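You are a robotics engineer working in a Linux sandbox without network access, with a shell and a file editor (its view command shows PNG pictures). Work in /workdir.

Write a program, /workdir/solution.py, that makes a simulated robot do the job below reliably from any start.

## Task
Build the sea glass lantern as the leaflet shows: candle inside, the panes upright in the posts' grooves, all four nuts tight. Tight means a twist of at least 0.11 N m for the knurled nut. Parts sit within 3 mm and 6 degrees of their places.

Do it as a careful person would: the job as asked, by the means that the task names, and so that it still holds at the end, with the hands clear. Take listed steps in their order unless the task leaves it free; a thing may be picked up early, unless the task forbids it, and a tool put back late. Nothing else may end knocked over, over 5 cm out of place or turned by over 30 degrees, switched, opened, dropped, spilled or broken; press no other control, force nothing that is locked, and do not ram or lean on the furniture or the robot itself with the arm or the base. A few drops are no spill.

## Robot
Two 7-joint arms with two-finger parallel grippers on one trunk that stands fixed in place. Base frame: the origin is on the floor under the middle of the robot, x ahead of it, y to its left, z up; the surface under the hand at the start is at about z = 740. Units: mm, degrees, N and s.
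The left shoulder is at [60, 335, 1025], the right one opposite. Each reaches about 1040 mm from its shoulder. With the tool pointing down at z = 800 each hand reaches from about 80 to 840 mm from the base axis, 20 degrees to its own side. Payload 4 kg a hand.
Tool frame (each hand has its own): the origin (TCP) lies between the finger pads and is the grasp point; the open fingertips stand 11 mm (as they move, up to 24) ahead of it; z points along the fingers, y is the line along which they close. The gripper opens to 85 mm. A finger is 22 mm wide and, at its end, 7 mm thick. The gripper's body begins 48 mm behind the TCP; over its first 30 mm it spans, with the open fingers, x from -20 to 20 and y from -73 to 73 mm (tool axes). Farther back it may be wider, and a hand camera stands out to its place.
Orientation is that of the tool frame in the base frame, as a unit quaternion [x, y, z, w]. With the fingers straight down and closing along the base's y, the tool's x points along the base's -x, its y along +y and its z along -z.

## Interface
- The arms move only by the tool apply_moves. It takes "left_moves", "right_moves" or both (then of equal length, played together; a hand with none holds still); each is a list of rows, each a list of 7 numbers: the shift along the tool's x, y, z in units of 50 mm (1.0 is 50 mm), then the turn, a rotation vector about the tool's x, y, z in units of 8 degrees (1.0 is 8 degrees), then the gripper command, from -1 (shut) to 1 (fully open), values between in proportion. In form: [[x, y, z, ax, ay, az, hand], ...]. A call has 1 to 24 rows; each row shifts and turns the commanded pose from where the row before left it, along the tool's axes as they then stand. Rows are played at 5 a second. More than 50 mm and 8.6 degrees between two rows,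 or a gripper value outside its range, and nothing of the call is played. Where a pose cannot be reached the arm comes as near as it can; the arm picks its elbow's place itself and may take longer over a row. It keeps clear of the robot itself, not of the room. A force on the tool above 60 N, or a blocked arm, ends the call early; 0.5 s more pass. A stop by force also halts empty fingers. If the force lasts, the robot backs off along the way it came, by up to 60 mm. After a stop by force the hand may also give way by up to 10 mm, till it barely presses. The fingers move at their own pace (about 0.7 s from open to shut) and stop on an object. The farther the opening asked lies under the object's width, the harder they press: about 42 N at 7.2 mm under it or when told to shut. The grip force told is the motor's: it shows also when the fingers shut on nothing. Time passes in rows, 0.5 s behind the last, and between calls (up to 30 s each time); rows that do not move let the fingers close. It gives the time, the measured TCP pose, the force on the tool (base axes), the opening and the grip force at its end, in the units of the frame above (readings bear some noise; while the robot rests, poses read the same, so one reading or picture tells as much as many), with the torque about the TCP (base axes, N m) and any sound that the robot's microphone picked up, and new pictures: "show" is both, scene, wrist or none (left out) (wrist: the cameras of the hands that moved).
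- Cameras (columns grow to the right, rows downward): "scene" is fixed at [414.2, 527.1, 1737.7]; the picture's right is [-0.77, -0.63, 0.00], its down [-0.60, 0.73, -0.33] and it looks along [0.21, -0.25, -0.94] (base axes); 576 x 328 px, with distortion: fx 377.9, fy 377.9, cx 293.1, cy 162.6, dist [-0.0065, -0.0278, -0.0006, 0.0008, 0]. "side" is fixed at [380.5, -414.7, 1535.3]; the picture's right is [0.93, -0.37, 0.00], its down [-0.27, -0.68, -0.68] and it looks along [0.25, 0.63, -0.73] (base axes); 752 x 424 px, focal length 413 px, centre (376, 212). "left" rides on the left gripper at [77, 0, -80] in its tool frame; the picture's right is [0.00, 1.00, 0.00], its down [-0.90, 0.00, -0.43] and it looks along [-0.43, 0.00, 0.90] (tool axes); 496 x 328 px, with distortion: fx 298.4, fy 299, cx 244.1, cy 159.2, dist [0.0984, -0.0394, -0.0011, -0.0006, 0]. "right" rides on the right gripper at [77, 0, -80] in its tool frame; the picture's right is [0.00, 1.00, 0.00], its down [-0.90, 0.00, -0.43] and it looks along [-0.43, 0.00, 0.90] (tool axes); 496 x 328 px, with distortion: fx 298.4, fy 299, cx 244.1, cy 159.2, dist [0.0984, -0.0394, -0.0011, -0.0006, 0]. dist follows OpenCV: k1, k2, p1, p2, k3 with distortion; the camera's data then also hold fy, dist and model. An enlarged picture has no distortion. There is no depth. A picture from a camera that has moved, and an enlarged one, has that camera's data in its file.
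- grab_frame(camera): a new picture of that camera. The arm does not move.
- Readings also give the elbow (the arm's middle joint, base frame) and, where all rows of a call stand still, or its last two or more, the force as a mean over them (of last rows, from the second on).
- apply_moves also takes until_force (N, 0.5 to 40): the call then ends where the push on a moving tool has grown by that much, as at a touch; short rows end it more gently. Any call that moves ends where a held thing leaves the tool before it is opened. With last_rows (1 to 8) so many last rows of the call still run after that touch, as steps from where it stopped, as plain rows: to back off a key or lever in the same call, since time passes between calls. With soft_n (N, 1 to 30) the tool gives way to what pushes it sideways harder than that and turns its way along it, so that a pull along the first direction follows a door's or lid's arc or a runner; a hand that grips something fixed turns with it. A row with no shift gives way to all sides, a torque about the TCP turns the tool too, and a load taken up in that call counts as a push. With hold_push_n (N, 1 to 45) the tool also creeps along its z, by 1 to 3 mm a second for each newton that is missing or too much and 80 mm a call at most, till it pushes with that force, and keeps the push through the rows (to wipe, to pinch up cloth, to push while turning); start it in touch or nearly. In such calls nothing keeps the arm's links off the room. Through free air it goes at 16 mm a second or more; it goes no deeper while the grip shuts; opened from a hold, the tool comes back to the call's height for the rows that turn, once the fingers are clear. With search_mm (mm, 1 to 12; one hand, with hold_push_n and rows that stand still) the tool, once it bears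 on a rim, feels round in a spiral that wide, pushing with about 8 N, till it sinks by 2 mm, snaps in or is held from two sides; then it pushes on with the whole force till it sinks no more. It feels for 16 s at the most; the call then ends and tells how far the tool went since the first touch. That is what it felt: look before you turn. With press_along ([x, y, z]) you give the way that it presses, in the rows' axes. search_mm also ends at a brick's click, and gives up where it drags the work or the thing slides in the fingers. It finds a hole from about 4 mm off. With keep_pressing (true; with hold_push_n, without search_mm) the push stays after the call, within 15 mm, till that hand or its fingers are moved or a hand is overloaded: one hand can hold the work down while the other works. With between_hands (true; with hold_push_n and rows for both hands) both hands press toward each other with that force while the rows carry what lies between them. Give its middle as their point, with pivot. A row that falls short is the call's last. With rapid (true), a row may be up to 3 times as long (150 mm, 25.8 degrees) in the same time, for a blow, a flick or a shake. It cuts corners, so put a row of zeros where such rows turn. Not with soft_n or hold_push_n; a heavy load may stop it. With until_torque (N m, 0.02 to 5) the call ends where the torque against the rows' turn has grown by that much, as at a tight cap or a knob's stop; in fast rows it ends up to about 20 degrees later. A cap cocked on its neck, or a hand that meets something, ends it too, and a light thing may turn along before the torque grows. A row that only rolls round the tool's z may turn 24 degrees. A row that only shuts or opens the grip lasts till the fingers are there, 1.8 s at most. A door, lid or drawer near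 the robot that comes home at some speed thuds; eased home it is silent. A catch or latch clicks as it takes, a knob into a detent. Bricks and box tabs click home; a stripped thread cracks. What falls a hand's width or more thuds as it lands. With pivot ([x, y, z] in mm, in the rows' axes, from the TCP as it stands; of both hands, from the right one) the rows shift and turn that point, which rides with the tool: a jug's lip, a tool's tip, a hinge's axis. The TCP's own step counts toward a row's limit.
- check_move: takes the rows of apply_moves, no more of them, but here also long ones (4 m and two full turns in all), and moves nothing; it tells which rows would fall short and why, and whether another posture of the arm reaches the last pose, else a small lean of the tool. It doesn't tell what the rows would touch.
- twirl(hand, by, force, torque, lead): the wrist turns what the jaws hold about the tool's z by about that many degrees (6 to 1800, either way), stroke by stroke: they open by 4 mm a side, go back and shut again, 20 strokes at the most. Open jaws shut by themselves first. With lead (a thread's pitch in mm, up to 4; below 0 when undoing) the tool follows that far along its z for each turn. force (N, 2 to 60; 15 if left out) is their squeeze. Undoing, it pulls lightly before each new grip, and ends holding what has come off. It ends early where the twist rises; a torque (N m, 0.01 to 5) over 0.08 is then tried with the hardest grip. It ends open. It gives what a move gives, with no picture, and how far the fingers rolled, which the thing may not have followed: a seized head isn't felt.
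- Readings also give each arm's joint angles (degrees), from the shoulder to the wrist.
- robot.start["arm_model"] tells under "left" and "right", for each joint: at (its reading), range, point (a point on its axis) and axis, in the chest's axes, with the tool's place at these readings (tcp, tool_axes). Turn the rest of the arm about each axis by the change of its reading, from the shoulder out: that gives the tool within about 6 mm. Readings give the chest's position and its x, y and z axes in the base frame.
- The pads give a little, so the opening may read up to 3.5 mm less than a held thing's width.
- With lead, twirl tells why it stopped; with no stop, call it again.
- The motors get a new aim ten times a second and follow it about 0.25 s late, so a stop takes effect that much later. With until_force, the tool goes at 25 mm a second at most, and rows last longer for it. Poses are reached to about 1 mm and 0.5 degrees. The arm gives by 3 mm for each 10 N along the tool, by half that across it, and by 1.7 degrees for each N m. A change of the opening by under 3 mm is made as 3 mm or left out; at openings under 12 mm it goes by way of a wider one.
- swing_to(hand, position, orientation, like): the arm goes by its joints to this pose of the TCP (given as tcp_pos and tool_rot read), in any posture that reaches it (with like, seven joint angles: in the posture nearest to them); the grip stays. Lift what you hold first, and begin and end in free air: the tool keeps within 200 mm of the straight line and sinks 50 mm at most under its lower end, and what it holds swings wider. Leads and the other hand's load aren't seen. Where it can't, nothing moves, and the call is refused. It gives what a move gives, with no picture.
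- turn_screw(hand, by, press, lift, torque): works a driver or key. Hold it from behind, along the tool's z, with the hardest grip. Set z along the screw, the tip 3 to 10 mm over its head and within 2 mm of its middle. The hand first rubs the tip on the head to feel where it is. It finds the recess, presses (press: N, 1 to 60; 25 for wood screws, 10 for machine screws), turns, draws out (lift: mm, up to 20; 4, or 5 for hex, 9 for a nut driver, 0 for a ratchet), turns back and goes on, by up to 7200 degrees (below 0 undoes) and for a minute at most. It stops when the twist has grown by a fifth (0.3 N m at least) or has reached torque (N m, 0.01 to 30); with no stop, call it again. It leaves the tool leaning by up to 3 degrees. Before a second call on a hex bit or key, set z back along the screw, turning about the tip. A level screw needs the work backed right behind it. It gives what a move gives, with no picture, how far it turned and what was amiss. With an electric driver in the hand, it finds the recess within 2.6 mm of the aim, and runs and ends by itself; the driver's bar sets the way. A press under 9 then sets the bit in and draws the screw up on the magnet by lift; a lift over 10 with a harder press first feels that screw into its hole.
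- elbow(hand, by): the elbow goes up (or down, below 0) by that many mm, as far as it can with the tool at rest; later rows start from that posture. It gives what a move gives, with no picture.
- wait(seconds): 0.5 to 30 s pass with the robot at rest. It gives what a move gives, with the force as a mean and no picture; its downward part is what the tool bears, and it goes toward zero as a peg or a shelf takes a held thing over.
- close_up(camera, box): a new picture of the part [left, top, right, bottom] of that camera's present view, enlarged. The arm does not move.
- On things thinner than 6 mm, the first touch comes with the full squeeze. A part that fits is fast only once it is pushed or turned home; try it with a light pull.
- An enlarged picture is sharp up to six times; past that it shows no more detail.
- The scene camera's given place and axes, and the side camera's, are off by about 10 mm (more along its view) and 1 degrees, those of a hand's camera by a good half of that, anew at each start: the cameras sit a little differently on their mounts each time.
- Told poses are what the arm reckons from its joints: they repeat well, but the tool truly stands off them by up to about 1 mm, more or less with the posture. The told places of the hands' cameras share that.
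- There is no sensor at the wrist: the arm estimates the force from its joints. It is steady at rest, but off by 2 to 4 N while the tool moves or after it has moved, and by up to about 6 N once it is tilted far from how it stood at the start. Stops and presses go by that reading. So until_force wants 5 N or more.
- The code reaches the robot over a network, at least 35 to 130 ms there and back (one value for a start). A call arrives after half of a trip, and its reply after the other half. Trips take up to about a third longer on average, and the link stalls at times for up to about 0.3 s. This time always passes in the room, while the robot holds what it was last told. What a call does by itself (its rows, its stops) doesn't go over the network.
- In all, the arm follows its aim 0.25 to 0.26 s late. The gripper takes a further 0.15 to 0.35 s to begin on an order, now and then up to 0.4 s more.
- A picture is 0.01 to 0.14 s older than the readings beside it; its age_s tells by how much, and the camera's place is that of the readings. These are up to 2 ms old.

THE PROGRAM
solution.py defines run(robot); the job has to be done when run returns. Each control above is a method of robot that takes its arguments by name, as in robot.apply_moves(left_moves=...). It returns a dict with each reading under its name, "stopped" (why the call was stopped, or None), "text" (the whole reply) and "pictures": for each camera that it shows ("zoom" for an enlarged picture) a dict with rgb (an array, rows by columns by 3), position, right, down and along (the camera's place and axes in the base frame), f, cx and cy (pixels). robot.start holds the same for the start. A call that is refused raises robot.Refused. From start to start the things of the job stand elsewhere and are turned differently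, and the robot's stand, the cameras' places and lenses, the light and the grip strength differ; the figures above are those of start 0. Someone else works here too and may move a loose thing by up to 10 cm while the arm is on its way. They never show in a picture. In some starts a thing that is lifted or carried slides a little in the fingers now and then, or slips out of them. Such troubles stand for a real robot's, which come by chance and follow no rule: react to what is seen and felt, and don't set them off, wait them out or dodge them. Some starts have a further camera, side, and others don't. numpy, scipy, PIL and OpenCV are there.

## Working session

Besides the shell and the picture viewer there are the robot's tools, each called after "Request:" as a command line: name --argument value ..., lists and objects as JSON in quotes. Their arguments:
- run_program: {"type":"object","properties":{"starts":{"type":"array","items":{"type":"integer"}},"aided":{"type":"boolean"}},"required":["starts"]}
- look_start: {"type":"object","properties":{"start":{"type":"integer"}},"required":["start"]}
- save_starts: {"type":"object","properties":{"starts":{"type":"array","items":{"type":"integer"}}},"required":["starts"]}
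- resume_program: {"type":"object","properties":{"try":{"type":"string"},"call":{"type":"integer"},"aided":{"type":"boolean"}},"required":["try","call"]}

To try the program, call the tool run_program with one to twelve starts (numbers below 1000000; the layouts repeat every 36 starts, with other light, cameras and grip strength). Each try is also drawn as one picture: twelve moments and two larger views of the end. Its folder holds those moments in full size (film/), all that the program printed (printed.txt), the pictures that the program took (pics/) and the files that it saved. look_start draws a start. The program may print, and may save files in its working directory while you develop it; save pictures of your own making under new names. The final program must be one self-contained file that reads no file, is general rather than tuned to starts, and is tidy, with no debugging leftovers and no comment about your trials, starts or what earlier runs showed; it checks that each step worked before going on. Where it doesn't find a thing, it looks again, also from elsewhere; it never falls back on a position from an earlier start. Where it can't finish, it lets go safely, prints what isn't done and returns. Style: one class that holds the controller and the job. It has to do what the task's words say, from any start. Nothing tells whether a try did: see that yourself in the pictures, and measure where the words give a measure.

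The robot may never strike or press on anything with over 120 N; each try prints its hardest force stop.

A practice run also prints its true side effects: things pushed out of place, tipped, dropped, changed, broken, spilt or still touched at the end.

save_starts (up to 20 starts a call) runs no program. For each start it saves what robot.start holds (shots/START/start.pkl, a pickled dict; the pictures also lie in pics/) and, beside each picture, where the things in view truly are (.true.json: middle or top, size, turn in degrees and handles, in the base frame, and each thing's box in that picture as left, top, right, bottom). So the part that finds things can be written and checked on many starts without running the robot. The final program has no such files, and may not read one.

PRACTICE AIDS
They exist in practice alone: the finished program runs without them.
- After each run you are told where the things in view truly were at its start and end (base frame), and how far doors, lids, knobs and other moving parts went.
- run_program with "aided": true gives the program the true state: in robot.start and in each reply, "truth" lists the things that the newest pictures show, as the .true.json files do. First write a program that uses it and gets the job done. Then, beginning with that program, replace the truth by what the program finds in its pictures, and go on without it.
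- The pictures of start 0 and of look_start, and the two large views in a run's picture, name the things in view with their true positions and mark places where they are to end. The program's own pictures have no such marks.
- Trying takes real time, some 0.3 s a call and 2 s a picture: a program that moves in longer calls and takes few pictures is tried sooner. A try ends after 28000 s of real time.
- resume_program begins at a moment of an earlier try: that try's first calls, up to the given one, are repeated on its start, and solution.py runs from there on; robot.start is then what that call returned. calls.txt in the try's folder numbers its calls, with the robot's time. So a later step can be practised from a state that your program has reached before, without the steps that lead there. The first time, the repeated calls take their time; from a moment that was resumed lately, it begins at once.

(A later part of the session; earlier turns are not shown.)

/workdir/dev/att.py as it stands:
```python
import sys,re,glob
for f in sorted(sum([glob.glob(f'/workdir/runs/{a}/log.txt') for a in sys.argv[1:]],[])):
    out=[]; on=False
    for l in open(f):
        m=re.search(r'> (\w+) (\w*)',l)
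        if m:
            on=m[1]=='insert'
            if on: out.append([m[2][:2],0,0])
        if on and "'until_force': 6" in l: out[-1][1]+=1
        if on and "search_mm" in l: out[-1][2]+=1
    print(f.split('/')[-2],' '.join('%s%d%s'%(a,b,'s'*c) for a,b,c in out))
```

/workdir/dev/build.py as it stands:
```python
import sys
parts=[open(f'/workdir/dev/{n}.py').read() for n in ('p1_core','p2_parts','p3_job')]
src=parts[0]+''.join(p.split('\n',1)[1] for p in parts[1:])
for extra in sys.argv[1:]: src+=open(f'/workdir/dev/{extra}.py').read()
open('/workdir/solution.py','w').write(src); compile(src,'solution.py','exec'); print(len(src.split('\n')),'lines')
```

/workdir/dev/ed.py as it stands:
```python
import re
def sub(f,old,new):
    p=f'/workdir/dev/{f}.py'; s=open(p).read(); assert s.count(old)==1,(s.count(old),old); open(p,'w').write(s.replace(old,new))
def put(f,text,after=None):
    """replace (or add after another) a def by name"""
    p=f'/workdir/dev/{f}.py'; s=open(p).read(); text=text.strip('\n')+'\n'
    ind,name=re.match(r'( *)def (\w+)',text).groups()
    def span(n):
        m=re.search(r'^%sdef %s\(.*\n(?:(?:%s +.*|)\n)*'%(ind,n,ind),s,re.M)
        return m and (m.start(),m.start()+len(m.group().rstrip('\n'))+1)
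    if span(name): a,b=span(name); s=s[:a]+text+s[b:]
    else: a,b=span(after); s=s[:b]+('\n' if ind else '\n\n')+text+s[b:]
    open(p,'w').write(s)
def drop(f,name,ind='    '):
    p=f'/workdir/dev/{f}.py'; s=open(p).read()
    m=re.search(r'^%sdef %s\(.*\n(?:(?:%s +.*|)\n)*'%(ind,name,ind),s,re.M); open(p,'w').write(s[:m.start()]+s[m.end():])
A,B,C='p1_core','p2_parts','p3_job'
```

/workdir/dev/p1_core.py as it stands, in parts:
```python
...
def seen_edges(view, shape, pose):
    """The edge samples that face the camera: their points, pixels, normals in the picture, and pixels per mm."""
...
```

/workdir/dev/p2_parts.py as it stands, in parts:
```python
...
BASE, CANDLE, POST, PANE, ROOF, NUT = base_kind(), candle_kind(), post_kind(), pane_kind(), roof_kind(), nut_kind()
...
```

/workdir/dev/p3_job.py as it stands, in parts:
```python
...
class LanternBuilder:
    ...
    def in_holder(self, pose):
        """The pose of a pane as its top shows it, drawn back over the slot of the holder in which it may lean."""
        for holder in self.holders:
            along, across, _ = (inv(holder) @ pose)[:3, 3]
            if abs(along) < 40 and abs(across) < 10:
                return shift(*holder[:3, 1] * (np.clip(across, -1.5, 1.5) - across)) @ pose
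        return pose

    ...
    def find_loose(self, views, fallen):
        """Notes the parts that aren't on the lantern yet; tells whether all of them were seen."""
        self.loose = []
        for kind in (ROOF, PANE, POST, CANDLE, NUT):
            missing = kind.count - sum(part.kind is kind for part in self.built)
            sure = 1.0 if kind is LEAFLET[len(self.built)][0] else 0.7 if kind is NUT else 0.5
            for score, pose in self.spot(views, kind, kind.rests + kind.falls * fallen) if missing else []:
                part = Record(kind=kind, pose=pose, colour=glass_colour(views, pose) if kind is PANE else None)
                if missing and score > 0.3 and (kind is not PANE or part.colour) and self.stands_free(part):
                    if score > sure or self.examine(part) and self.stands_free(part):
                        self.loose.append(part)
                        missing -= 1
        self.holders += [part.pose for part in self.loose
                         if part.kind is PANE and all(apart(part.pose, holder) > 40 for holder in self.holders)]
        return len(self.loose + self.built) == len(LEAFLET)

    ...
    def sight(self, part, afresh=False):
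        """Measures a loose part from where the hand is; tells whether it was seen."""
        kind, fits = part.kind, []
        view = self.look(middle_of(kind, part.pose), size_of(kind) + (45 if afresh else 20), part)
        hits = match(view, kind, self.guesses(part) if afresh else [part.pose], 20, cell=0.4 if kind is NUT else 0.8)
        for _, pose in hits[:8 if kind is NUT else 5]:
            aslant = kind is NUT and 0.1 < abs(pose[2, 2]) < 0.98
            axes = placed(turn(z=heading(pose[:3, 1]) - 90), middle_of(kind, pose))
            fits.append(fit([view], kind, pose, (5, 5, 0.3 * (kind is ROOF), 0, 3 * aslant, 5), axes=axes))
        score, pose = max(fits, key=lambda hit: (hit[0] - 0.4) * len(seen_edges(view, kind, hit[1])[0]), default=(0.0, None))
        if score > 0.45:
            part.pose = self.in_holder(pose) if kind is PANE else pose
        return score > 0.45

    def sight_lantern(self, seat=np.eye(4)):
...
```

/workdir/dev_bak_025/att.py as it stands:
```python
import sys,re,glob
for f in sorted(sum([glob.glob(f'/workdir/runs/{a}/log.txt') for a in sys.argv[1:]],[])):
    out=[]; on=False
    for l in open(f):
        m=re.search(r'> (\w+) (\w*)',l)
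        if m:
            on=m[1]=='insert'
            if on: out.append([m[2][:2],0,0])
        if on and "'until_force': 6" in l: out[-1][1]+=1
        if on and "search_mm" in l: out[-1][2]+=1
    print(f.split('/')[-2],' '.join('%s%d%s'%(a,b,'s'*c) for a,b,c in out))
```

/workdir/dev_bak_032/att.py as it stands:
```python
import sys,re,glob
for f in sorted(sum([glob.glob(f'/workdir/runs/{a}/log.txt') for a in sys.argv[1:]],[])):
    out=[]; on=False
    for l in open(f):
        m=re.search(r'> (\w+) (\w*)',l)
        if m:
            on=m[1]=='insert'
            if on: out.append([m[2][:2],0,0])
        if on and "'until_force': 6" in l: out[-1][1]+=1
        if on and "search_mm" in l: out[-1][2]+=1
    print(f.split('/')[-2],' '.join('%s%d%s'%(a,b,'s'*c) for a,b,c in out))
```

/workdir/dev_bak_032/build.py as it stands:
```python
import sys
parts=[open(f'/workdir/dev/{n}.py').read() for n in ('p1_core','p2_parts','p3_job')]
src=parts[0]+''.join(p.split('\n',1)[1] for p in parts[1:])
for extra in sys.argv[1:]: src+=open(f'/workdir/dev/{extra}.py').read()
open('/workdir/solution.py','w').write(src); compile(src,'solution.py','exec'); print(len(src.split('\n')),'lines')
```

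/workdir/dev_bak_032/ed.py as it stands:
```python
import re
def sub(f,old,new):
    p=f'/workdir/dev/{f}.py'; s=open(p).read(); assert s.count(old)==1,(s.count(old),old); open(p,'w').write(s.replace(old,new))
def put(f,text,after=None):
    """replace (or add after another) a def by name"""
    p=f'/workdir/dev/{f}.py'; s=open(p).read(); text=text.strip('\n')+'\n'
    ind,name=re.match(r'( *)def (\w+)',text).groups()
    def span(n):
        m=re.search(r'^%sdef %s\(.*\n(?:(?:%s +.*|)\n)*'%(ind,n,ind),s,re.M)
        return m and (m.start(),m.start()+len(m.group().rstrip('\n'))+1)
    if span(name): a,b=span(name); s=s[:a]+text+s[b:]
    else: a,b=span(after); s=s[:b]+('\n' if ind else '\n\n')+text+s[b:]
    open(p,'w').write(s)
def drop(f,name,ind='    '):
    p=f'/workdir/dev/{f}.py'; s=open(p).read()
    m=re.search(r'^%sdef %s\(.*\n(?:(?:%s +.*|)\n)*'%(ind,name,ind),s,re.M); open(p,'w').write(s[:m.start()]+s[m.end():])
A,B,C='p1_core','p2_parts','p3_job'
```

View /workdir/tmp/a.png

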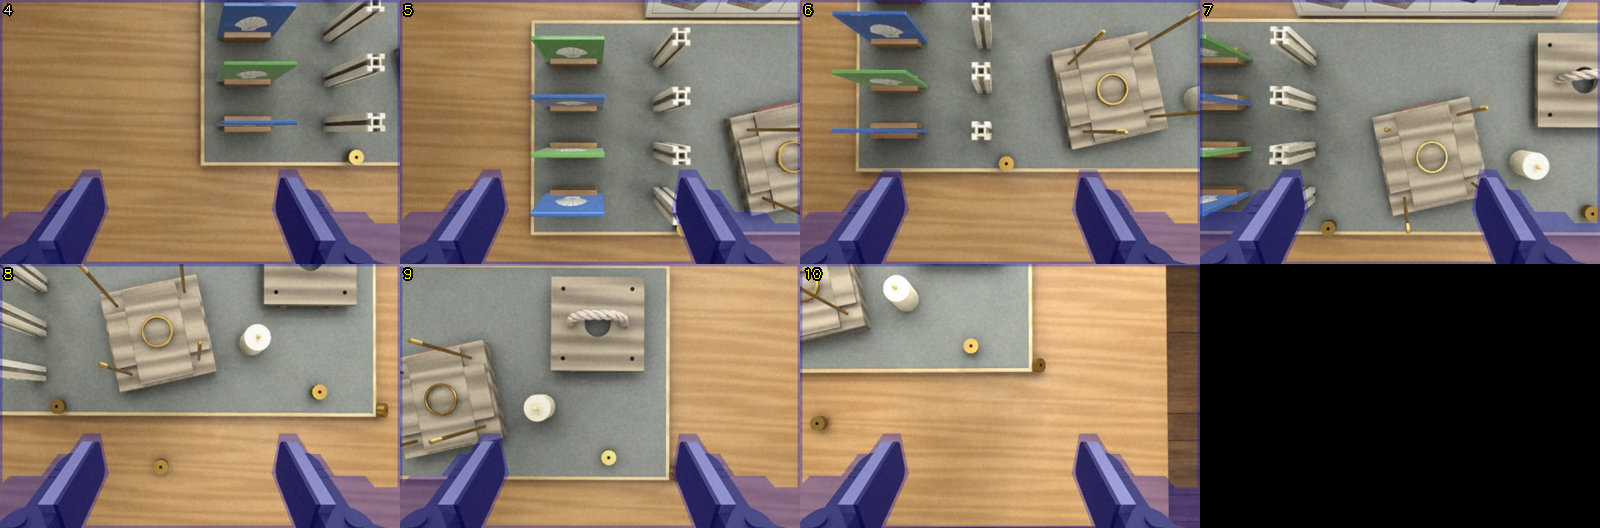

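```bash
cd /workdir/dev; python3 - <<'EOF'
from ed import *
sub(C,"if missing and score > 0.3 and","if missing and score > 0.25 and")
sub(C,'''        score, pose = max(fits, key=lambda hit: (hit[0] - 0.4) * len(seen_edges(view, kind, hit[1])[0]), default=(0.0, None))
        if score > 0.45:
            part.pose = self.in_holder(pose) if kind is PANE else pose
        return score > 0.45
''','''        fits = [hit for hit in fits if hit[0] > (0.41 if kind is NUT else 0.45)]
        if fits:
            _, pose = max(fits, key=lambda hit: (hit[0] - 0.4) * len(seen_edges(view, kind, hit[1])[0]))
            part.pose = self.in_holder(pose) if kind is PANE else pose
        return bool(fits)
''')
EOF
python3 dry.py 0 23 28 2>&1 | cut -c1-250; cd ..; python3 dev/build.py hooks
```

```text
0 d0>535 ca2/15 po1/15 po2/15 po1/15 po2/5 pa3/10 pa0/10 pa1/10 pa0/10 ro2/17 nu3/15 nu1/0 nu1/0 nu1/0 380s 15s
23 d0>602 ca1/0 po1/15 po1/15 po1/15 po1/15 pa2/10 pa1/10 pa0/10 pa1/10 ro3/17 nu1/0 nu1/0 nu3/0 nu2/0 370s 8s
28 d32>608 ba0/0 ca3/15 po1/15 po1/15 po1/15 po1/15 pa2/10 pa1/10 pa0/10 pa1/10 ro2/17 nu1/0 nu5/15 nu3/15 nu1/0 381s 9s
1487 lines
```

Request:
run_program --starts '[203,208,210,212,213,214,215,216,217,218,219,220]'

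```text
start 203: the program ran to its end; ended at 1224 s after 630 calls; force stops 0; side effects: none; picture: runs/033_start203/film.png
truly, at the start (base frame, mm): lantern base middle [645.0, 194.0, 822.0], turned -90.0 degrees; flameless candle middle [646.0, 84.0, 781.0], turned -50.0 degrees; grooved post middle [541.0, 359.0, 802.0], turned -90.0 degrees; grooved post middle [611.0, 359.0, 802.0], turned -90.0 degrees; grooved post middle [681.0, 359.0, 802.0], turned -90.0 degrees; grooved post middle [751.0, 359.0, 802.0], turned -90.0 degrees; blue glass pane middle [681.0, 494.0, 799.0], turned -90.0 degrees; green glass pane middle [611.0, 494.0, 799.0], turned -90.0 degrees; green glass pane middle [751.0, 494.0, 799.0], turned -90.0 degrees; blue glass pane middle [541.0, 494.0, 799.0], turned -90.0 degrees; lantern roof middle [716.0, -61.0, 793.0], turned -90.0 degrees; knurled nut middle [505.0, 199.0, 758.0], turned -13.0 degrees; knurled nut middle [479.0, 103.0, 758.0], turned -63.0 degrees; knurled nut middle [529.0, 90.0, 758.0], turned -41.0 degrees; knurled nut middle [399.0, 57.0, 746.0], turned 161.0 degrees; lantern work board middle [646.0, 194.0, 757.0], turned -90.0 degrees
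truly, at the end (base frame, mm): lantern base middle [645.0, 194.0, 822.0], turned -91.0 degrees; flameless candle middle [647.0, 194.0, 805.0], turned -49.0 degrees; grooved post middle [593.0, 143.0, 822.0], turned -90.0 degrees; grooved post middle [595.0, 247.0, 822.0], turned -92.0 degrees; grooved post middle [699.0, 246.0, 822.0], turned -90.0 degrees; grooved post middle [697.0, 141.0, 822.0], turned -91.0 degrees; blue glass pane middle [594.0, 196.0, 823.0], turned 89.0 degrees; green glass pane middle [646.0, 246.0, 823.0], turned 179.0 degrees; green glass pane middle [645.0, 142.0, 823.0], turned 179.0 degrees; blue glass pane middle [698.0, 194.0, 823.0], turned 89.0 degrees; lantern roof middle [647.0, 194.0, 901.0], turned -91.0 degrees; knurled nut middle [594.0, 143.0, 886.0], turned -5.0 degrees; knurled nut middle [595.0, 247.0, 886.0], turned -132.0 degrees; knurled nut middle [699.0, 245.0, 886.0], turned -98.0 degrees; knurled nut middle [698.0, 141.0, 886.0], turned 96.0 degrees; lantern work board middle [646.0, 194.0, 757.0], turned -90.0 degrees
Setback: the fingers missed the nut.
The lantern is built and its nuts are tight.
clock 1223.9 real 1854 pics 172

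start 208: the program ran to its end; ended at 1228 s after 636 calls; force stops 0; side effects: none; picture: runs/033_start208/film.png
truly, at the start (base frame, mm): lantern base middle [679.0, 187.0, 822.0], turned -75.0 degrees; flameless candle middle [750.0, 369.0, 781.0], turned 52.0 degrees; grooved post middle [541.0, 409.0, 802.0], turned -90.0 degrees; grooved post middle [611.0, 409.0, 802.0], turned -90.0 degrees; grooved post middle [681.0, 409.0, 802.0], turned -90.0 degrees; grooved post middle [751.0, 409.0, 802.0], turned -90.0 degrees; blue glass pane middle [681.0, 544.0, 799.0], turned -90.0 degrees; green glass pane middle [611.0, 544.0, 799.0], turned -90.0 degrees; green glass pane middle [751.0, 544.0, 799.0], turned -90.0 degrees; blue glass pane middle [541.0, 544.0, 799.0], turned -90.0 degrees; lantern roof middle [716.0, -11.0, 793.0], turned -90.0 degrees; knurled nut middle [395.0, 65.0, 746.0], turned -87.0 degrees; knurled nut middle [524.0, 287.0, 758.0], turned -89.0 degrees; knurled nut middle [550.0, 116.0, 758.0], turned 120.0 degrees; knurled nut middle [533.0, 44.0, 758.0], turned 80.0 degrees; lantern work board middle [646.0, 244.0, 757.0], turned -90.0 degrees
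truly, at the end (base frame, mm): lantern base middle [650.0, 201.0, 822.0], turned -75.0 degrees; flameless candle middle [652.0, 202.0, 805.0], turned -25.0 degrees; grooved post middle [615.0, 137.0, 822.0], turned -75.0 degrees; grooved post middle [587.0, 238.0, 822.0], turned -72.0 degrees; grooved post middle [687.0, 266.0, 822.0], turned -74.0 degrees; grooved post middle [715.0, 165.0, 822.0], turned -74.0 degrees; blue glass pane middle [602.0, 187.0, 823.0], turned 106.0 degrees; green glass pane middle [637.0, 251.0, 823.0], turned -165.0 degrees; green glass pane middle [666.0, 151.0, 823.0], turned -165.0 degrees; blue glass pane middle [701.0, 216.0, 823.0], turned 106.0 degrees; lantern roof middle [651.0, 202.0, 901.0], turned -75.0 degrees; knurled nut middle [615.0, 138.0, 886.0], turned -120.0 degrees; knurled nut middle [587.0, 238.0, 886.0], turned -91.0 degrees; knurled nut middle [715.0, 165.0, 886.0], turned 32.0 degrees; knurled nut middle [688.0, 265.0, 886.0], turned 51.0 degrees; lantern work board middle [646.0, 244.0, 757.0], turned -90.0 degrees
The lantern is built and its nuts are tight.
clock 1228.1 real 1865 pics 180

start 210: the program ran to its end; ended at 1156 s after 607 calls; force stops 0; side effects: none; picture: runs/033_start210/film.png
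truly, at the start (base frame, mm): lantern base middle [606.0, 297.0, 822.0], turned 87.0 degrees; flameless candle middle [749.0, 226.0, 781.0], turned -96.0 degrees; grooved post middle [541.0, 409.0, 802.0], turned -90.0 degrees; grooved post middle [611.0, 409.0, 802.0], turned -90.0 degrees; grooved post middle [681.0, 409.0, 802.0], turned -90.0 degrees; grooved post middle [751.0, 409.0, 802.0], turned -90.0 degrees; blue glass pane middle [681.0, 544.0, 799.0], turned -90.0 degrees; green glass pane middle [611.0, 544.0, 799.0], turned -90.0 degrees; green glass pane middle [751.0, 544.0, 799.0], turned -90.0 degrees; blue glass pane middle [541.0, 544.0, 799.0], turned -90.0 degrees; lantern roof middle [716.0, -11.0, 793.0], turned -90.0 degrees; knurled nut middle [488.0, -119.0, 758.0], turned -40.0 degrees; knurled nut middle [563.0, -115.0, 758.0], turned 4.0 degrees; knurled nut middle [375.0, 187.0, 746.0], turned 14.0 degrees; knurled nut middle [479.0, -54.0, 758.0], turned -161.0 degrees; lantern work board middle [646.0, 244.0, 757.0], turned -90.0 degrees
truly, at the end (base frame, mm): lantern base middle [606.0, 297.0, 822.0], turned 87.0 degrees; flameless candle middle [606.0, 296.0, 805.0], turned -85.0 degrees; grooved post middle [660.0, 346.0, 822.0], turned 176.0 degrees; grooved post middle [654.0, 241.0, 822.0], turned -93.0 degrees; grooved post middle [549.0, 247.0, 822.0], turned 177.0 degrees; grooved post middle [555.0, 352.0, 822.0], turned -91.0 degrees; blue glass pane middle [657.0, 293.0, 823.0], turned -93.0 degrees; green glass pane middle [603.0, 244.0, 823.0], turned 177.0 degrees; green glass pane middle [607.0, 350.0, 823.0], turned 177.0 degrees; blue glass pane middle [552.0, 299.0, 823.0], turned 87.0 degrees; lantern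 roof middle [605.0, 297.0, 901.0], turned 87.0 degrees; knurled nut middle [550.0, 248.0, 886.0], turned -4.0 degrees; knurled nut middle [556.0, 351.0, 886.0], turned -41.0 degrees; knurled nut middle [660.0, 346.0, 886.0], turned 52.0 degrees; knurled nut middle [654.0, 242.0, 886.0], turned 114.0 degrees; lantern work board middle [646.0, 244.0, 757.0], turned -90.0 degrees
Setback: the nut isn't where it was.
The lantern is built and its nuts are tight.
clock 1155.9 real 1775 pics 173

start 212: the program ran to its end; ended at 1660 s after 772 calls; force stops 0; side effects: none; picture: runs/033_start212/film.png
truly, at the start (base frame, mm): lantern base middle [645.0, 294.0, 822.0], turned -90.0 degrees; flameless candle middle [749.0, 190.0, 781.0], turned -30.0 degrees; grooved post middle [541.0, 459.0, 802.0], turned -90.0 degrees; grooved post middle [611.0, 459.0, 802.0], turned -90.0 degrees; grooved post middle [681.0, 459.0, 802.0], turned -90.0 degrees; grooved post middle [751.0, 459.0, 802.0], turned -90.0 degrees; blue glass pane middle [681.0, 594.0, 799.0], turned -90.0 degrees; green glass pane middle [611.0, 594.0, 799.0], turned -90.0 degrees; green glass pane middle [751.0, 594.0, 799.0], turned -90.0 degrees; blue glass pane middle [541.0, 594.0, 799.0], turned -90.0 degrees; lantern roof middle [716.0, 39.0, 793.0], turned -90.0 degrees; knurled nut middle [549.0, -46.0, 758.0], turned -89.0 degrees; knurled nut middle [484.0, -13.0, 758.0], turned 80.0 degrees; knurled nut middle [521.0, 194.0, 758.0], turned 17.0 degrees; knurled nut middle [517.0, 244.0, 758.0], turned 75.0 degrees
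truly, at the end (base frame, mm): lantern base middle [642.0, 294.0, 822.0], turned -92.0 degrees; flameless candle middle [644.0, 294.0, 805.0], turned -16.0 degrees; grooved post middle [589.0, 244.0, 822.0], turned -92.0 degrees; grooved post middle [593.0, 349.0, 822.0], turned -93.0 degrees; grooved post middle [697.0, 344.0, 822.0], turned -91.0 degrees; grooved post middle [694.0, 240.0, 822.0], turned -91.0 degrees; blue glass pane middle [591.0, 297.0, 823.0], turned 88.0 degrees; green glass pane middle [644.0, 346.0, 823.0], turned 177.0 degrees; green glass pane middle [642.0, 241.0, 823.0], turned 178.0 degrees; blue glass pane middle [696.0, 292.0, 823.0], turned 88.0 degrees; lantern roof middle [643.0, 295.0, 901.0], turned 88.0 degrees; knurled nut middle [693.0, 240.0, 886.0], turned -165.0 degrees; knurled nut middle [697.0, 344.0, 886.0], turned 33.0 degrees; knurled nut middle [593.0, 348.0, 886.0], turned -28.0 degrees; knurled nut middle [589.0, 244.0, 886.0], turned -56.0 degrees; lantern work board middle [646.0, 294.0, 757.0], turned -90.0 degrees
The lantern is built and its nuts are tight.
clock 1659.5 real 2661 pics 167

start 213: the program ran to its end; ended at 1207 s after 622 calls; force stops 0; side effects: none; picture: runs/033_start213/film.png
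truly, at the start (base frame, mm): lantern base middle [654.0, 248.0, 822.0], turned -95.0 degrees; flameless candle middle [746.0, 109.0, 781.0], turned 90.0 degrees; grooved post middle [541.0, 409.0, 802.0], turned -90.0 degrees; grooved post middle [611.0, 409.0, 802.0], turned -90.0 degrees; grooved post middle [681.0, 409.0, 802.0], turned -90.0 degrees; grooved post middle [751.0, 409.0, 802.0], turned -90.0 degrees; blue glass pane middle [681.0, 544.0, 799.0], turned -90.0 degrees; green glass pane middle [611.0, 544.0, 799.0], turned -90.0 degrees; green glass pane middle [751.0, 544.0, 799.0], turned -90.0 degrees; blue glass pane middle [541.0, 544.0, 799.0], turned -90.0 degrees; lantern roof middle [716.0, -11.0, 793.0], turned -90.0 degrees; knurled nut middle [414.0, 190.0, 746.0], turned -70.0 degrees; knurled nut middle [437.0, 335.0, 746.0], turned 145.0 degrees; knurled nut middle [501.0, 324.0, 758.0], turned -124.0 degrees; knurled nut middle [480.0, -80.0, 758.0], turned -173.0 degrees
truly, at the end (base frame, mm): lantern base middle [654.0, 248.0, 822.0], turned -95.0 degrees; flameless candle middle [655.0, 248.0, 805.0], turned 99.0 degrees; grooved post middle [598.0, 201.0, 822.0], turned -97.0 degrees; grooved post middle [608.0, 305.0, 822.0], turned -96.0 degrees; grooved post middle [712.0, 295.0, 822.0], turned -95.0 degrees; grooved post middle [703.0, 192.0, 822.0], turned -95.0 degrees; blue glass pane middle [603.0, 254.0, 823.0], turned 85.0 degrees; green glass pane middle [661.0, 300.0, 823.0], turned 175.0 degrees; green glass pane middle [652.0, 196.0, 823.0], turned 175.0 degrees; blue glass pane middle [708.0, 243.0, 823.0], turned 85.0 degrees; lantern roof middle [656.0, 248.0, 901.0], turned -95.0 degrees; knurled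 nut middle [599.0, 201.0, 886.0], turned -114.0 degrees; knurled nut middle [712.0, 295.0, 886.0], turned 60.0 degrees; knurled nut middle [702.0, 192.0, 886.0], turned 113.0 degrees; knurled nut middle [608.0, 305.0, 886.0], turned 134.0 degrees; lantern work board middle [646.0, 244.0, 757.0], turned -90.0 degrees
Setback: the fingers missed the nut.
The lantern is built and its nuts are tight.
clock 1206.7 real 1720 pics 176

start 214: the program ran to its end; ended at 1249 s after 677 calls; force stops 0; side effects: none; picture: runs/033_start214/film.png
truly, at the start (base frame, mm): lantern base middle [635.0, 217.0, 822.0], turned -23.0 degrees; flameless candle middle [799.0, 123.0, 781.0], turned 16.0 degrees; grooved post middle [591.0, 359.0, 802.0], turned -90.0 degrees; grooved post middle [661.0, 359.0, 802.0], turned -90.0 degrees; grooved post middle [731.0, 359.0, 802.0], turned -90.0 degrees; grooved post middle [801.0, 359.0, 802.0], turned -90.0 degrees; blue glass pane middle [731.0, 494.0, 799.0], turned -90.0 degrees; green glass pane middle [661.0, 494.0, 799.0], turned -90.0 degrees; green glass pane middle [801.0, 494.0, 799.0], turned -90.0 degrees; blue glass pane middle [591.0, 494.0, 799.0], turned -90.0 degrees; lantern roof middle [766.0, -61.0, 793.0], turned -90.0 degrees; knurled nut middle [592.0, -114.0, 758.0], turned -49.0 degrees; knurled nut middle [470.0, 40.0, 746.0], turned -25.0 degrees; knurled nut middle [485.0, -99.0, 746.0], turned 111.0 degrees; knurled nut middle [530.0, -9.0, 758.0], turned -173.0 degrees
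truly, at the end (base frame, mm): lantern base middle [635.0, 218.0, 822.0], turned -23.0 degrees; flameless candle middle [636.0, 219.0, 805.0], turned 8.0 degrees; grooved post middle [662.0, 150.0, 822.0], turned -115.0 degrees; grooved post middle [567.0, 191.0, 822.0], turned -113.0 degrees; grooved post middle [608.0, 287.0, 822.0], turned -112.0 degrees; grooved post middle [704.0, 245.0, 822.0], turned -114.0 degrees; blue glass pane middle [615.0, 171.0, 823.0], turned 157.0 degrees; green glass pane middle [588.0, 240.0, 823.0], turned -113.0 degrees; green glass pane middle [684.0, 198.0, 823.0], turned -114.0 degrees; blue glass pane middle [658.0, 267.0, 823.0], turned 156.0 degrees; lantern roof middle [635.0, 220.0, 901.0], turned -23.0 degrees; knurled nut middle [704.0, 246.0, 886.0], turned -124.0 degrees; knurled nut middle [663.0, 151.0, 886.0], turned -104.0 degrees; knurled nut middle [609.0, 287.0, 886.0], turned 43.0 degrees; knurled nut middle [567.0, 192.0, 886.0], turned 160.0 degrees; lantern work board middle [696.0, 194.0, 757.0], turned -90.0 degrees
Setback: the fingers missed the nut.
Setback: the nut has left the fingers.
The lantern is built and its nuts are tight.
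clock 1249.4 real 1871 pics 197

start 215: the program ran to its end; ended at 1233 s after 642 calls; force stops 0; side effects: none; picture: runs/033_start215/film.png
truly, at the start (base frame, mm): lantern base middle [647.0, 243.0, 822.0], turned -90.0 degrees; flameless candle middle [786.0, 265.0, 781.0], turned 139.0 degrees; grooved post middle [591.0, 359.0, 802.0], turned -90.0 degrees; grooved post middle [661.0, 359.0, 802.0], turned -90.0 degrees; grooved post middle [731.0, 359.0, 802.0], turned -90.0 degrees; grooved post middle [801.0, 359.0, 802.0], turned -90.0 degrees; blue glass pane middle [731.0, 494.0, 799.0], turned -90.0 degrees; green glass pane middle [661.0, 494.0, 799.0], turned -90.0 degrees; green glass pane middle [801.0, 494.0, 799.0], turned -90.0 degrees; blue glass pane middle [591.0, 494.0, 799.0], turned -90.0 degrees; lantern roof middle [766.0, -61.0, 793.0], turned -90.0 degrees; knurled nut middle [646.0, -240.0, 746.0], turned -1.0 degrees; knurled nut middle [513.0, 19.0, 751.0], turned -86.0 degrees; knurled nut middle [560.0, -25.0, 758.0], turned -178.0 degrees; knurled nut middle [571.0, -121.0, 758.0], turned 45.0 degrees
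truly, at the end (base frame, mm): lantern base middle [647.0, 244.0, 822.0], turned -91.0 degrees; flameless candle middle [647.0, 245.0, 805.0], turned -172.0 degrees; grooved post middle [595.0, 193.0, 822.0], turned 179.0 degrees; grooved post middle [597.0, 297.0, 822.0], turned -91.0 degrees; grooved post middle [702.0, 295.0, 822.0], turned 179.0 degrees; grooved post middle [699.0, 191.0, 822.0], turned -93.0 degrees; blue glass pane middle [596.0, 244.0, 823.0], turned 89.0 degrees; green glass pane middle [648.0, 295.0, 823.0], turned 179.0 degrees; green glass pane middle [647.0, 192.0, 823.0], turned 179.0 degrees; blue glass pane middle [701.0, 243.0, 823.0], turned 89.0 degrees; lantern roof middle [649.0, 243.0, 901.0], turned -91.0 degrees; knurled nut middle [699.0, 191.0, 886.0], turned -7.0 degrees; knurled nut middle [595.0, 193.0, 886.0], turned 29.0 degrees; knurled nut middle [597.0, 297.0, 886.0], turned 108.0 degrees; knurled nut middle [701.0, 295.0, 886.0], turned -13.0 degrees; lantern work board middle [696.0, 194.0, 757.0], turned -90.0 degrees
Setback: the candle isn't where it was.
The lantern is built and its nuts are tight.
clock 1233.3 real 1872 pics 178

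start 216: the program ran to its end; ended at 1434 s after 731 calls; force stops 0; side effects: none; picture: runs/033_start216/film.png
truly, at the start (base frame, mm): lantern base middle [594.0, 303.0, 822.0], turned -178.0 degrees; flameless candle middle [746.0, 109.0, 781.0], turned 90.0 degrees; grooved post middle [541.0, 409.0, 802.0], turned -90.0 degrees; grooved post middle [611.0, 409.0, 802.0], turned -90.0 degrees; grooved post middle [681.0, 409.0, 802.0], turned -90.0 degrees; grooved post middle [751.0, 409.0, 802.0], turned -90.0 degrees; blue glass pane middle [681.0, 544.0, 799.0], turned -90.0 degrees; green glass pane middle [611.0, 544.0, 799.0], turned -90.0 degrees; green glass pane middle [751.0, 544.0, 799.0], turned -90.0 degrees; blue glass pane middle [541.0, 544.0, 799.0], turned -90.0 degrees; lantern roof middle [716.0, -11.0, 793.0], turned -90.0 degrees; knurled nut middle [575.0, -169.0, 746.0], turned 119.0 degrees; knurled nut middle [481.0, -103.0, 758.0], turned -63.0 degrees; knurled nut middle [483.0, 115.0, 758.0], turned 81.0 degrees; knurled nut middle [411.0, 64.0, 746.0], turned 52.0 degrees
truly, at the end (base frame, mm): lantern base middle [593.0, 307.0, 822.0], turned 179.0 degrees; flameless candle middle [594.0, 306.0, 805.0], turned 104.0 degrees; grooved post middle [542.0, 359.0, 822.0], turned 180.0 degrees; grooved post middle [646.0, 357.0, 822.0], turned -89.0 degrees; grooved post middle [645.0, 253.0, 822.0], turned -178.0 degrees; grooved post middle [541.0, 254.0, 822.0], turned -91.0 degrees; blue glass pane middle [593.0, 358.0, 823.0], turned 180.0 degrees; green glass pane middle [646.0, 306.0, 823.0], turned 89.0 degrees; green glass pane middle [542.0, 307.0, 823.0], turned 89.0 degrees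; blue glass pane middle [593.0, 253.0, 823.0], turned 179.0 degrees; lantern roof middle [594.0, 305.0, 901.0], turned -1.0 degrees; knurled nut middle [541.0, 255.0, 886.0], turned 117.0 degrees; knurled nut middle [645.0, 254.0, 886.0], turned -114.0 degrees; knurled nut middle [646.0, 358.0, 886.0], turned -3.0 degrees; knurled nut middle [542.0, 359.0, 886.0], turned -33.0 degrees; lantern work board middle [646.0, 244.0, 757.0], turned -90.0 degrees
The lantern is built and its nuts are tight.
clock 1433.8 real 2192 pics 170

start 217: the program ran to its end; ended at 1162 s after 614 calls; force stops 0; side effects: none; picture: runs/033_start217/film.png
truly, at the start (base frame, mm): lantern base middle [679.0, 278.0, 822.0], turned -97.0 degrees; flameless candle middle [684.0, 115.0, 781.0], turned -157.0 degrees; grooved post middle [541.0, 409.0, 802.0], turned -90.0 degrees; grooved post middle [611.0, 409.0, 802.0], turned -90.0 degrees; grooved post middle [681.0, 409.0, 802.0], turned -90.0 degrees; grooved post middle [751.0, 409.0, 802.0], turned -90.0 degrees; blue glass pane middle [681.0, 544.0, 799.0], turned -90.0 degrees; green glass pane middle [611.0, 544.0, 799.0], turned -90.0 degrees; green glass pane middle [751.0, 544.0, 799.0], turned -90.0 degrees; blue glass pane middle [541.0, 544.0, 799.0], turned -90.0 degrees; lantern roof middle [716.0, -11.0, 793.0], turned -90.0 degrees; knurled nut middle [420.0, 271.0, 746.0], turned 179.0 degrees; knurled nut middle [507.0, 29.0, 758.0], turned 94.0 degrees; knurled nut middle [525.0, 341.0, 758.0], turned -6.0 degrees; knurled nut middle [548.0, -27.0, 758.0], turned -80.0 degrees
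truly, at the end (base frame, mm): lantern base middle [677.0, 278.0, 822.0], turned -97.0 degrees; flameless candle middle [679.0, 277.0, 805.0], turned -89.0 degrees; grooved post middle [620.0, 232.0, 822.0], turned -97.0 degrees; grooved post middle [633.0, 336.0, 822.0], turned -95.0 degrees; grooved post middle [736.0, 323.0, 822.0], turned -97.0 degrees; grooved post middle [723.0, 219.0, 822.0], turned -97.0 degrees; blue glass pane middle [627.0, 285.0, 823.0], turned 83.0 degrees; green glass pane middle [684.0, 330.0, 823.0], turned 173.0 degrees; green glass pane middle [672.0, 226.0, 823.0], turned 173.0 degrees; blue glass pane middle [729.0, 271.0, 823.0], turned -97.0 degrees; lantern roof middle [679.0, 278.0, 901.0], turned -97.0 degrees; knurled nut middle [736.0, 323.0, 886.0], turned 98.0 degrees; knurled nut middle [620.0, 232.0, 886.0], turned 36.0 degrees; knurled nut middle [723.0, 220.0, 886.0], turned -155.0 degrees; knurled nut middle [633.0, 335.0, 886.0], turned -143.0 degrees; lantern work board middle [646.0, 244.0, 757.0], turned -90.0 degrees
Setback: the candle isn't where it was.
The lantern is built and its nuts are tight.
clock 1162.1 real 1779 pics 183

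start 218: the program ran to its end; ended at 1145 s after 606 calls; force stops 0; side effects: none; picture: runs/033_start218/film.png
truly, at the start (base frame, mm): lantern base middle [712.0, 232.0, 822.0], turned 16.0 degrees; flameless candle middle [742.0, 64.0, 781.0], turned 163.0 degrees; grooved post middle [591.0, 359.0, 802.0], turned -90.0 degrees; grooved post middle [661.0, 359.0, 802.0], turned -90.0 degrees; grooved post middle [731.0, 359.0, 802.0], turned -90.0 degrees; grooved post middle [801.0, 359.0, 802.0], turned -90.0 degrees; blue glass pane middle [731.0, 494.0, 799.0], turned -90.0 degrees; green glass pane middle [661.0, 494.0, 799.0], turned -90.0 degrees; green glass pane middle [801.0, 494.0, 799.0], turned -90.0 degrees; blue glass pane middle [591.0, 494.0, 799.0], turned -90.0 degrees; lantern roof middle [766.0, -61.0, 793.0], turned -90.0 degrees; knurled nut middle [531.0, -39.0, 758.0], turned 37.0 degrees; knurled nut middle [632.0, -145.0, 758.0], turned -158.0 degrees; knurled nut middle [470.0, 126.0, 746.0], turned 154.0 degrees; knurled nut middle [547.0, 90.0, 758.0], turned 74.0 degrees
truly, at the end (base frame, mm): lantern base middle [656.0, 231.0, 822.0], turned 15.0 degrees; flameless candle middle [655.0, 231.0, 805.0], turned -166.0 degrees; grooved post middle [720.0, 195.0, 822.0], turned -74.0 degrees; grooved post middle [620.0, 167.0, 822.0], turned -165.0 degrees; grooved post middle [592.0, 268.0, 822.0], turned -75.0 degrees; grooved post middle [692.0, 295.0, 822.0], turned -74.0 degrees; blue glass pane middle [671.0, 181.0, 823.0], turned -165.0 degrees; green glass pane middle [606.0, 219.0, 823.0], turned 106.0 degrees; green glass pane middle [707.0, 246.0, 823.0], turned 106.0 degrees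; blue glass pane middle [642.0, 282.0, 823.0], turned -165.0 degrees; lantern roof middle [657.0, 231.0, 901.0], turned 15.0 degrees; knurled nut middle [592.0, 268.0, 886.0], turned 5.0 degrees; knurled nut middle [692.0, 295.0, 886.0], turned 169.0 degrees; knurled nut middle [720.0, 195.0, 886.0], turned 124.0 degrees; knurled nut middle [620.0, 168.0, 886.0], turned -11.0 degrees; lantern work board middle [696.0, 194.0, 757.0], turned -90.0 degrees
The lantern is built and its nuts are tight.
clock 1144.6 real 1761 pics 163

start 219: the program ran to its end; ended at 1091 s after 575 calls; force stops 0; side effects: none; picture: runs/033_start219/film.png
truly, at the start (base frame, mm): lantern base middle [656.0, 225.0, 822.0], turned 103.0 degrees; flameless candle middle [788.0, 259.0, 781.0], turned 38.0 degrees; grooved post middle [591.0, 359.0, 802.0], turned -90.0 degrees; grooved post middle [661.0, 359.0, 802.0], turned -90.0 degrees; grooved post middle [731.0, 359.0, 802.0], turned -90.0 degrees; grooved post middle [801.0, 359.0, 802.0], turned -90.0 degrees; blue glass pane middle [731.0, 494.0, 799.0], turned -90.0 degrees; green glass pane middle [661.0, 494.0, 799.0], turned -90.0 degrees; green glass pane middle [801.0, 494.0, 799.0], turned -90.0 degrees; blue glass pane middle [591.0, 494.0, 799.0], turned -90.0 degrees; lantern roof middle [766.0, -61.0, 793.0], turned -90.0 degrees; knurled nut middle [478.0, 282.0, 746.0], turned -81.0 degrees; knurled nut middle [541.0, -2.0, 758.0], turned 6.0 degrees; knurled nut middle [533.0, -199.0, 746.0], turned 120.0 degrees; knurled nut middle [500.0, 75.0, 746.0], turned 9.0 degrees
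truly, at the end (base frame, mm): lantern base middle [657.0, 224.0, 822.0], turned 102.0 degrees; flameless candle middle [656.0, 224.0, 805.0], turned 34.0 degrees; grooved post middle [696.0, 286.0, 822.0], turned -75.0 degrees; grooved post middle [718.0, 183.0, 822.0], turned -79.0 degrees; grooved post middle [615.0, 162.0, 822.0], turned -80.0 degrees; grooved post middle [595.0, 264.0, 822.0], turned -79.0 degrees; blue glass pane middle [605.0, 214.0, 823.0], turned 102.0 degrees; green glass pane middle [666.0, 173.0, 823.0], turned -168.0 degrees; green glass pane middle [646.0, 274.0, 823.0], turned -168.0 degrees; blue glass pane middle [708.0, 233.0, 823.0], turned 101.0 degrees; lantern roof middle [657.0, 225.0, 901.0], turned -78.0 degrees; knurled nut middle [718.0, 184.0, 886.0], turned 155.0 degrees; knurled nut middle [616.0, 162.0, 886.0], turned -32.0 degrees; knurled nut middle [594.0, 264.0, 886.0], turned 167.0 degrees; knurled nut middle [696.0, 285.0, 886.0], turned -62.0 degrees; lantern work board middle [696.0, 194.0, 757.0], turned -90.0 degrees
The lantern is built and its nuts are tight.
clock 1091.2 real 1653 pics 159

start 220: the program ran to its end; ended at 1153 s after 584 calls; force stops 0; side effects: none; picture: runs/033_start220/film.png
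truly, at the start (base frame, mm): lantern base middle [721.0, 238.0, 822.0], turned -88.0 degrees; flameless candle middle [671.0, 68.0, 781.0], turned 112.0 degrees; grooved post middle [591.0, 359.0, 802.0], turned -90.0 degrees; grooved post middle [661.0, 359.0, 802.0], turned -90.0 degrees; grooved post middle [731.0, 359.0, 802.0], turned -90.0 degrees; grooved post middle [801.0, 359.0, 802.0], turned -90.0 degrees; blue glass pane middle [731.0, 494.0, 799.0], turned -90.0 degrees; green glass pane middle [661.0, 494.0, 799.0], turned -90.0 degrees; green glass pane middle [801.0, 494.0, 799.0], turned -90.0 degrees; blue glass pane middle [591.0, 494.0, 799.0], turned -90.0 degrees; lantern roof middle [766.0, -61.0, 793.0], turned -90.0 degrees; knurled nut middle [607.0, 327.0, 758.0], turned 97.0 degrees; knurled nut middle [480.0, 270.0, 746.0], turned 92.0 degrees; knurled nut middle [565.0, -91.0, 758.0], turned 176.0 degrees; knurled nut middle [384.0, -16.0, 746.0], turned -78.0 degrees
truly, at the end (base frame, mm): lantern base middle [650.0, 199.0, 822.0], turned -88.0 degrees; flameless candle middle [652.0, 199.0, 805.0], turned 68.0 degrees; grooved post middle [600.0, 145.0, 822.0], turned -86.0 degrees; grooved post middle [597.0, 249.0, 822.0], turned -90.0 degrees; grooved post middle [701.0, 253.0, 822.0], turned -88.0 degrees; grooved post middle [704.0, 148.0, 822.0], turned -86.0 degrees; blue glass pane middle [598.0, 196.0, 823.0], turned 92.0 degrees; green glass pane middle [649.0, 251.0, 823.0], turned -178.0 degrees; green glass pane middle [652.0, 147.0, 823.0], turned -178.0 degrees; blue glass pane middle [702.0, 201.0, 823.0], turned 92.0 degrees; lantern roof middle [651.0, 200.0, 901.0], turned -88.0 degrees; knurled nut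 middle [597.0, 249.0, 886.0], turned -39.0 degrees; knurled nut middle [704.0, 149.0, 886.0], turned -41.0 degrees; knurled nut middle [701.0, 253.0, 886.0], turned 131.0 degrees; knurled nut middle [601.0, 146.0, 886.0], turned -121.0 degrees; lantern work board middle [696.0, 194.0, 757.0], turned -90.0 degrees
The lantern is built and its nuts are tight.
clock 1152.9 real 1695 pics 168
```

```bash
cd /workdir; cp -r dev dev_bak_033; python3 dev/att.py '033_*' | cut -c1-200; cat dev/tq.py; python3 dev/tq.py '033_*' | cut -c1-220 | head -60
```

```text
033_start203 ca1 po1 po1 po1 po1 pa1 pa1 pa1 pa1 ro1 nu1 nu1 nu1 nu1
033_start208 ca1 po1 po1 po1 po1 pa1 pa1 pa1 pa1 ro1 nu1 nu5 nu1 nu2
033_start210 ca1 po1 po1 po1 po1 pa1 pa1 pa1 pa1 ro1 nu1 nu1 nu1 nu1
033_start212 ca1 po1 po1 po1 po1 pa1 pa1 pa1 pa1 ro1 nu1 nu1 nu1 nu1
033_start213 ca1 po1 po1 po1 po1 pa1 pa1 pa1 pa1 ro1 nu1 nu6 nu1 nu1
033_start214 ca1 po1 po1 po1 po1 pa1 pa1 pa1 pa1 ro1 nu1 nu1 nu4 nu1
033_start215 ca1 po1 po1 po1 po1 pa1 pa1 pa1 pa1 ro1 nu1 nu1 nu1 nu1
033_start216 ca1 po1 po1 po1 po1 pa1 pa1 pa1 pa1 ro1 nu1 nu1 nu1 nu1
033_start217 ca1 po1 po1 po1 po1 pa1 pa1 pa1 pa1 ro1 nu1 nu1 nu1 nu1
033_start218 ca1 po1 po1 po1 po1 pa1 pa1 pa1 pa1 ro1 nu1 nu1 nu1 nu1
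033_start219 ca1 po1 po1 po1 po1 pa1 pa1 pa1 pa1 ro1 nu1 nu1 nu1 nu1
033_start220 ca1 po1 po1 po1 po1 pa1 pa1 pa1 pa1 ro1 nu1 nu1 nu1 nu2
import sys,glob,re
for d in sorted(glob.glob('/workdir/runs/'+sys.argv[1])):
    out=[];on=False
    for l in open(d+'/log.txt'):
        if '> tighten' in l: out.append([])
        if not out: continue
        m=re.search(r'= sight_nut nut v \[.*?\] (\S+) \[ *\S+ +\S+ +(\S+) *\]',l)
        if m: out[-1].append('z%.1f'%(float(m.group(2))-880))
        m=re.search(r"apply (\d+) \{'until_torque.* T \[.*?, .*?, (.*?)\]",l)
        if m:
            s=re.search(r'stopped in row (\d+)',l)
            out[-1].append(('%s:%s/%s'%(m.group(2),s.group(1),m.group(1))) if s else {'14':'f','24':'s','12':'c(%s)'%m.group(2)}.get(m.group(1),'?'+m.group(1)))
    print(d[-8:],' | '.join(re.sub(r'(?<=[fs]) (?=[fs])','',' '.join(o)) for o in out))
start203 z5.2 fffffssss 0.17:5/24 0.19:3/12 z-0.4 | z4.8 fffffssss 0.21:3/24 c(0.27) 0.03:10/24 c(0.25) 0.33:9/24 c(0.23) 0.19:4/24 0.15:12/12 z-0.0 | z4.4 fffffsss -0.04:13/24 0.22:10/12 z0.6 | z5.3 fffffssss 0.1:3/24 0
start208 z5.9 fffffsss 0.02:22/24 c(0.24) 0.02:3/24 0.12:11/12 z0.8 | z5.4 fffffssss 0.04:5/24 0.08:3/12 z-0.1 | z5.6 fffffsss -0.05:14/24 -0.04:11/12 z0.5 | z4.8 fffffsss -0.09:16/24 c(-0.1) 0.07:13/24 0.1:6/12 z0.2
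start210 z5.0 fffffsss 0.0:16/24 0.02:2/12 z-0.0 | z4.6 fffffsss -0.13:13/24 c(0.25) -0.02:11/24 -0.06:3/12 z0.1 | z4.2 fffffssss 0.07:7/24 -0.05:6/12 z0.4 | z5.0 fffffsss -0.14:15/24 -0.15:12/12 z-0.0
start212 z4.7 ffffssssss 0.11:24/24 c(0.02) 0.04:7/24 c(0.15) z0.2 sssss z0.6 | z5.1 fffffsssss 0.18:24/24 c(-0.08) 0.07:6/24 c(0.04) s z0.5 sssss z0.3 | z5.4 fffffsss 0.23:20/24 c(0.21) ss 0.09:8/24 c(0.1) s z0.6 sss 0.
start213 z4.9 fffffsss -0.14:15/24 -0.07:3/12 z-0.2 | z4.6 ffffsssss -0.11:11/24 -0.21:5/12 z-0.3 | z5.0 fffffsss -0.19:17/24 -0.2:4/12 z0.1 | z5.1 fffffsss -0.16:13/24 -0.13:9/12 z0.1
start214 z5.3 fff -0.04:14/14 sssss -0.13:7/24 -0.15:9/12 z-0.0 | z4.7 fffffsss -0.16:15/24 0.12:12/12 z-0.6 | z4.8 fffffsss -0.08:16/24 -0.12:3/12 z-0.2 | z4.6 fffffsss -0.23:14/24 c(0.4) 0.14:11/24 c(0.42) 0.04:5/24 0.
start215 z4.9 fffffsss 0.24:16/24 0.13:12/12 z-0.2 | z4.9 fffffsss 0.04:17/24 c(0.15) 0.1:6/24 c(0.09) 0.19:7/24 0.18:5/12 z0.2 | z5.5 fffffsss 0.11:13/24 0.02:7/12 z-0.0 | z5.1 fffffsss -0.02:15/24 c(0.32) 0.19:23/24 c(
start216 z4.9 fffffsss -0.22:16/24 -0.04:3/12 z0.4 | z5.0 fffffssss -0.06:7/24 c(-0.15) ss 0.15:13/24 0.07:7/12 z-0.2 | z4.4 fffffsss -0.17:20/24 c(0.26) s 0.03:5/24 c(0.35) 0.01:11/24 c(0.42) 0.02:5/24 c(0.25) z0.1 0.07
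start217 z5.7 fffffsss 0.07:17/24 -0.05:4/12 z1.4 | z5.9 fffffsss -0.12:15/24 0.08:3/12 z0.6 | z6.0 fffffsss -0.13:13/24 c(0.39) -0.06:6/24 -0.22:5/12 z0.8 | z5.7 fffffsss -0.02:11/24 -0.16:3/12 z1.6
start218 z5.9 fffffsssssss 0.04:5/24 0.02:4/12 z0.9 | z5.2 fffffsss 0.09:11/24 c(0.51) 0.48:4/24 c(0.43) 0.19:4/24 0.22:3/12 z1.0 | z5.5 fffffsss -0.07:16/24 0.19:12/12 z0.6 | z6.2 fffffsss 0.12:16/24 0.29:2/12 z0.2
start219 z3.8 fffffsss 0.09:17/24 0.04:4/12 z-0.0 | z4.1 fffffsss 0.16:24/24 0.3:6/12 z-0.9 | z3.9 fffffssss 0.1:19/24 c(0.11) 0.25:7/24 0.01:5/12 z-0.8 | z3.8 fffffsss 0.13:18/24 -0.08:5/12 z-0.8
start220 z4.0 fffffsss -0.21:15/24 0.02:12/12 z-0.1 | z5.1 fffffsss 0.0:14/24 -0.1:10/12 z-0.4 | z4.8 fffffsss -0.02:17/24 0.05:5/12 z-0.4 | z4.7 fffffsss -0.1:13/24 -0.08:9/12 z-0.9
```

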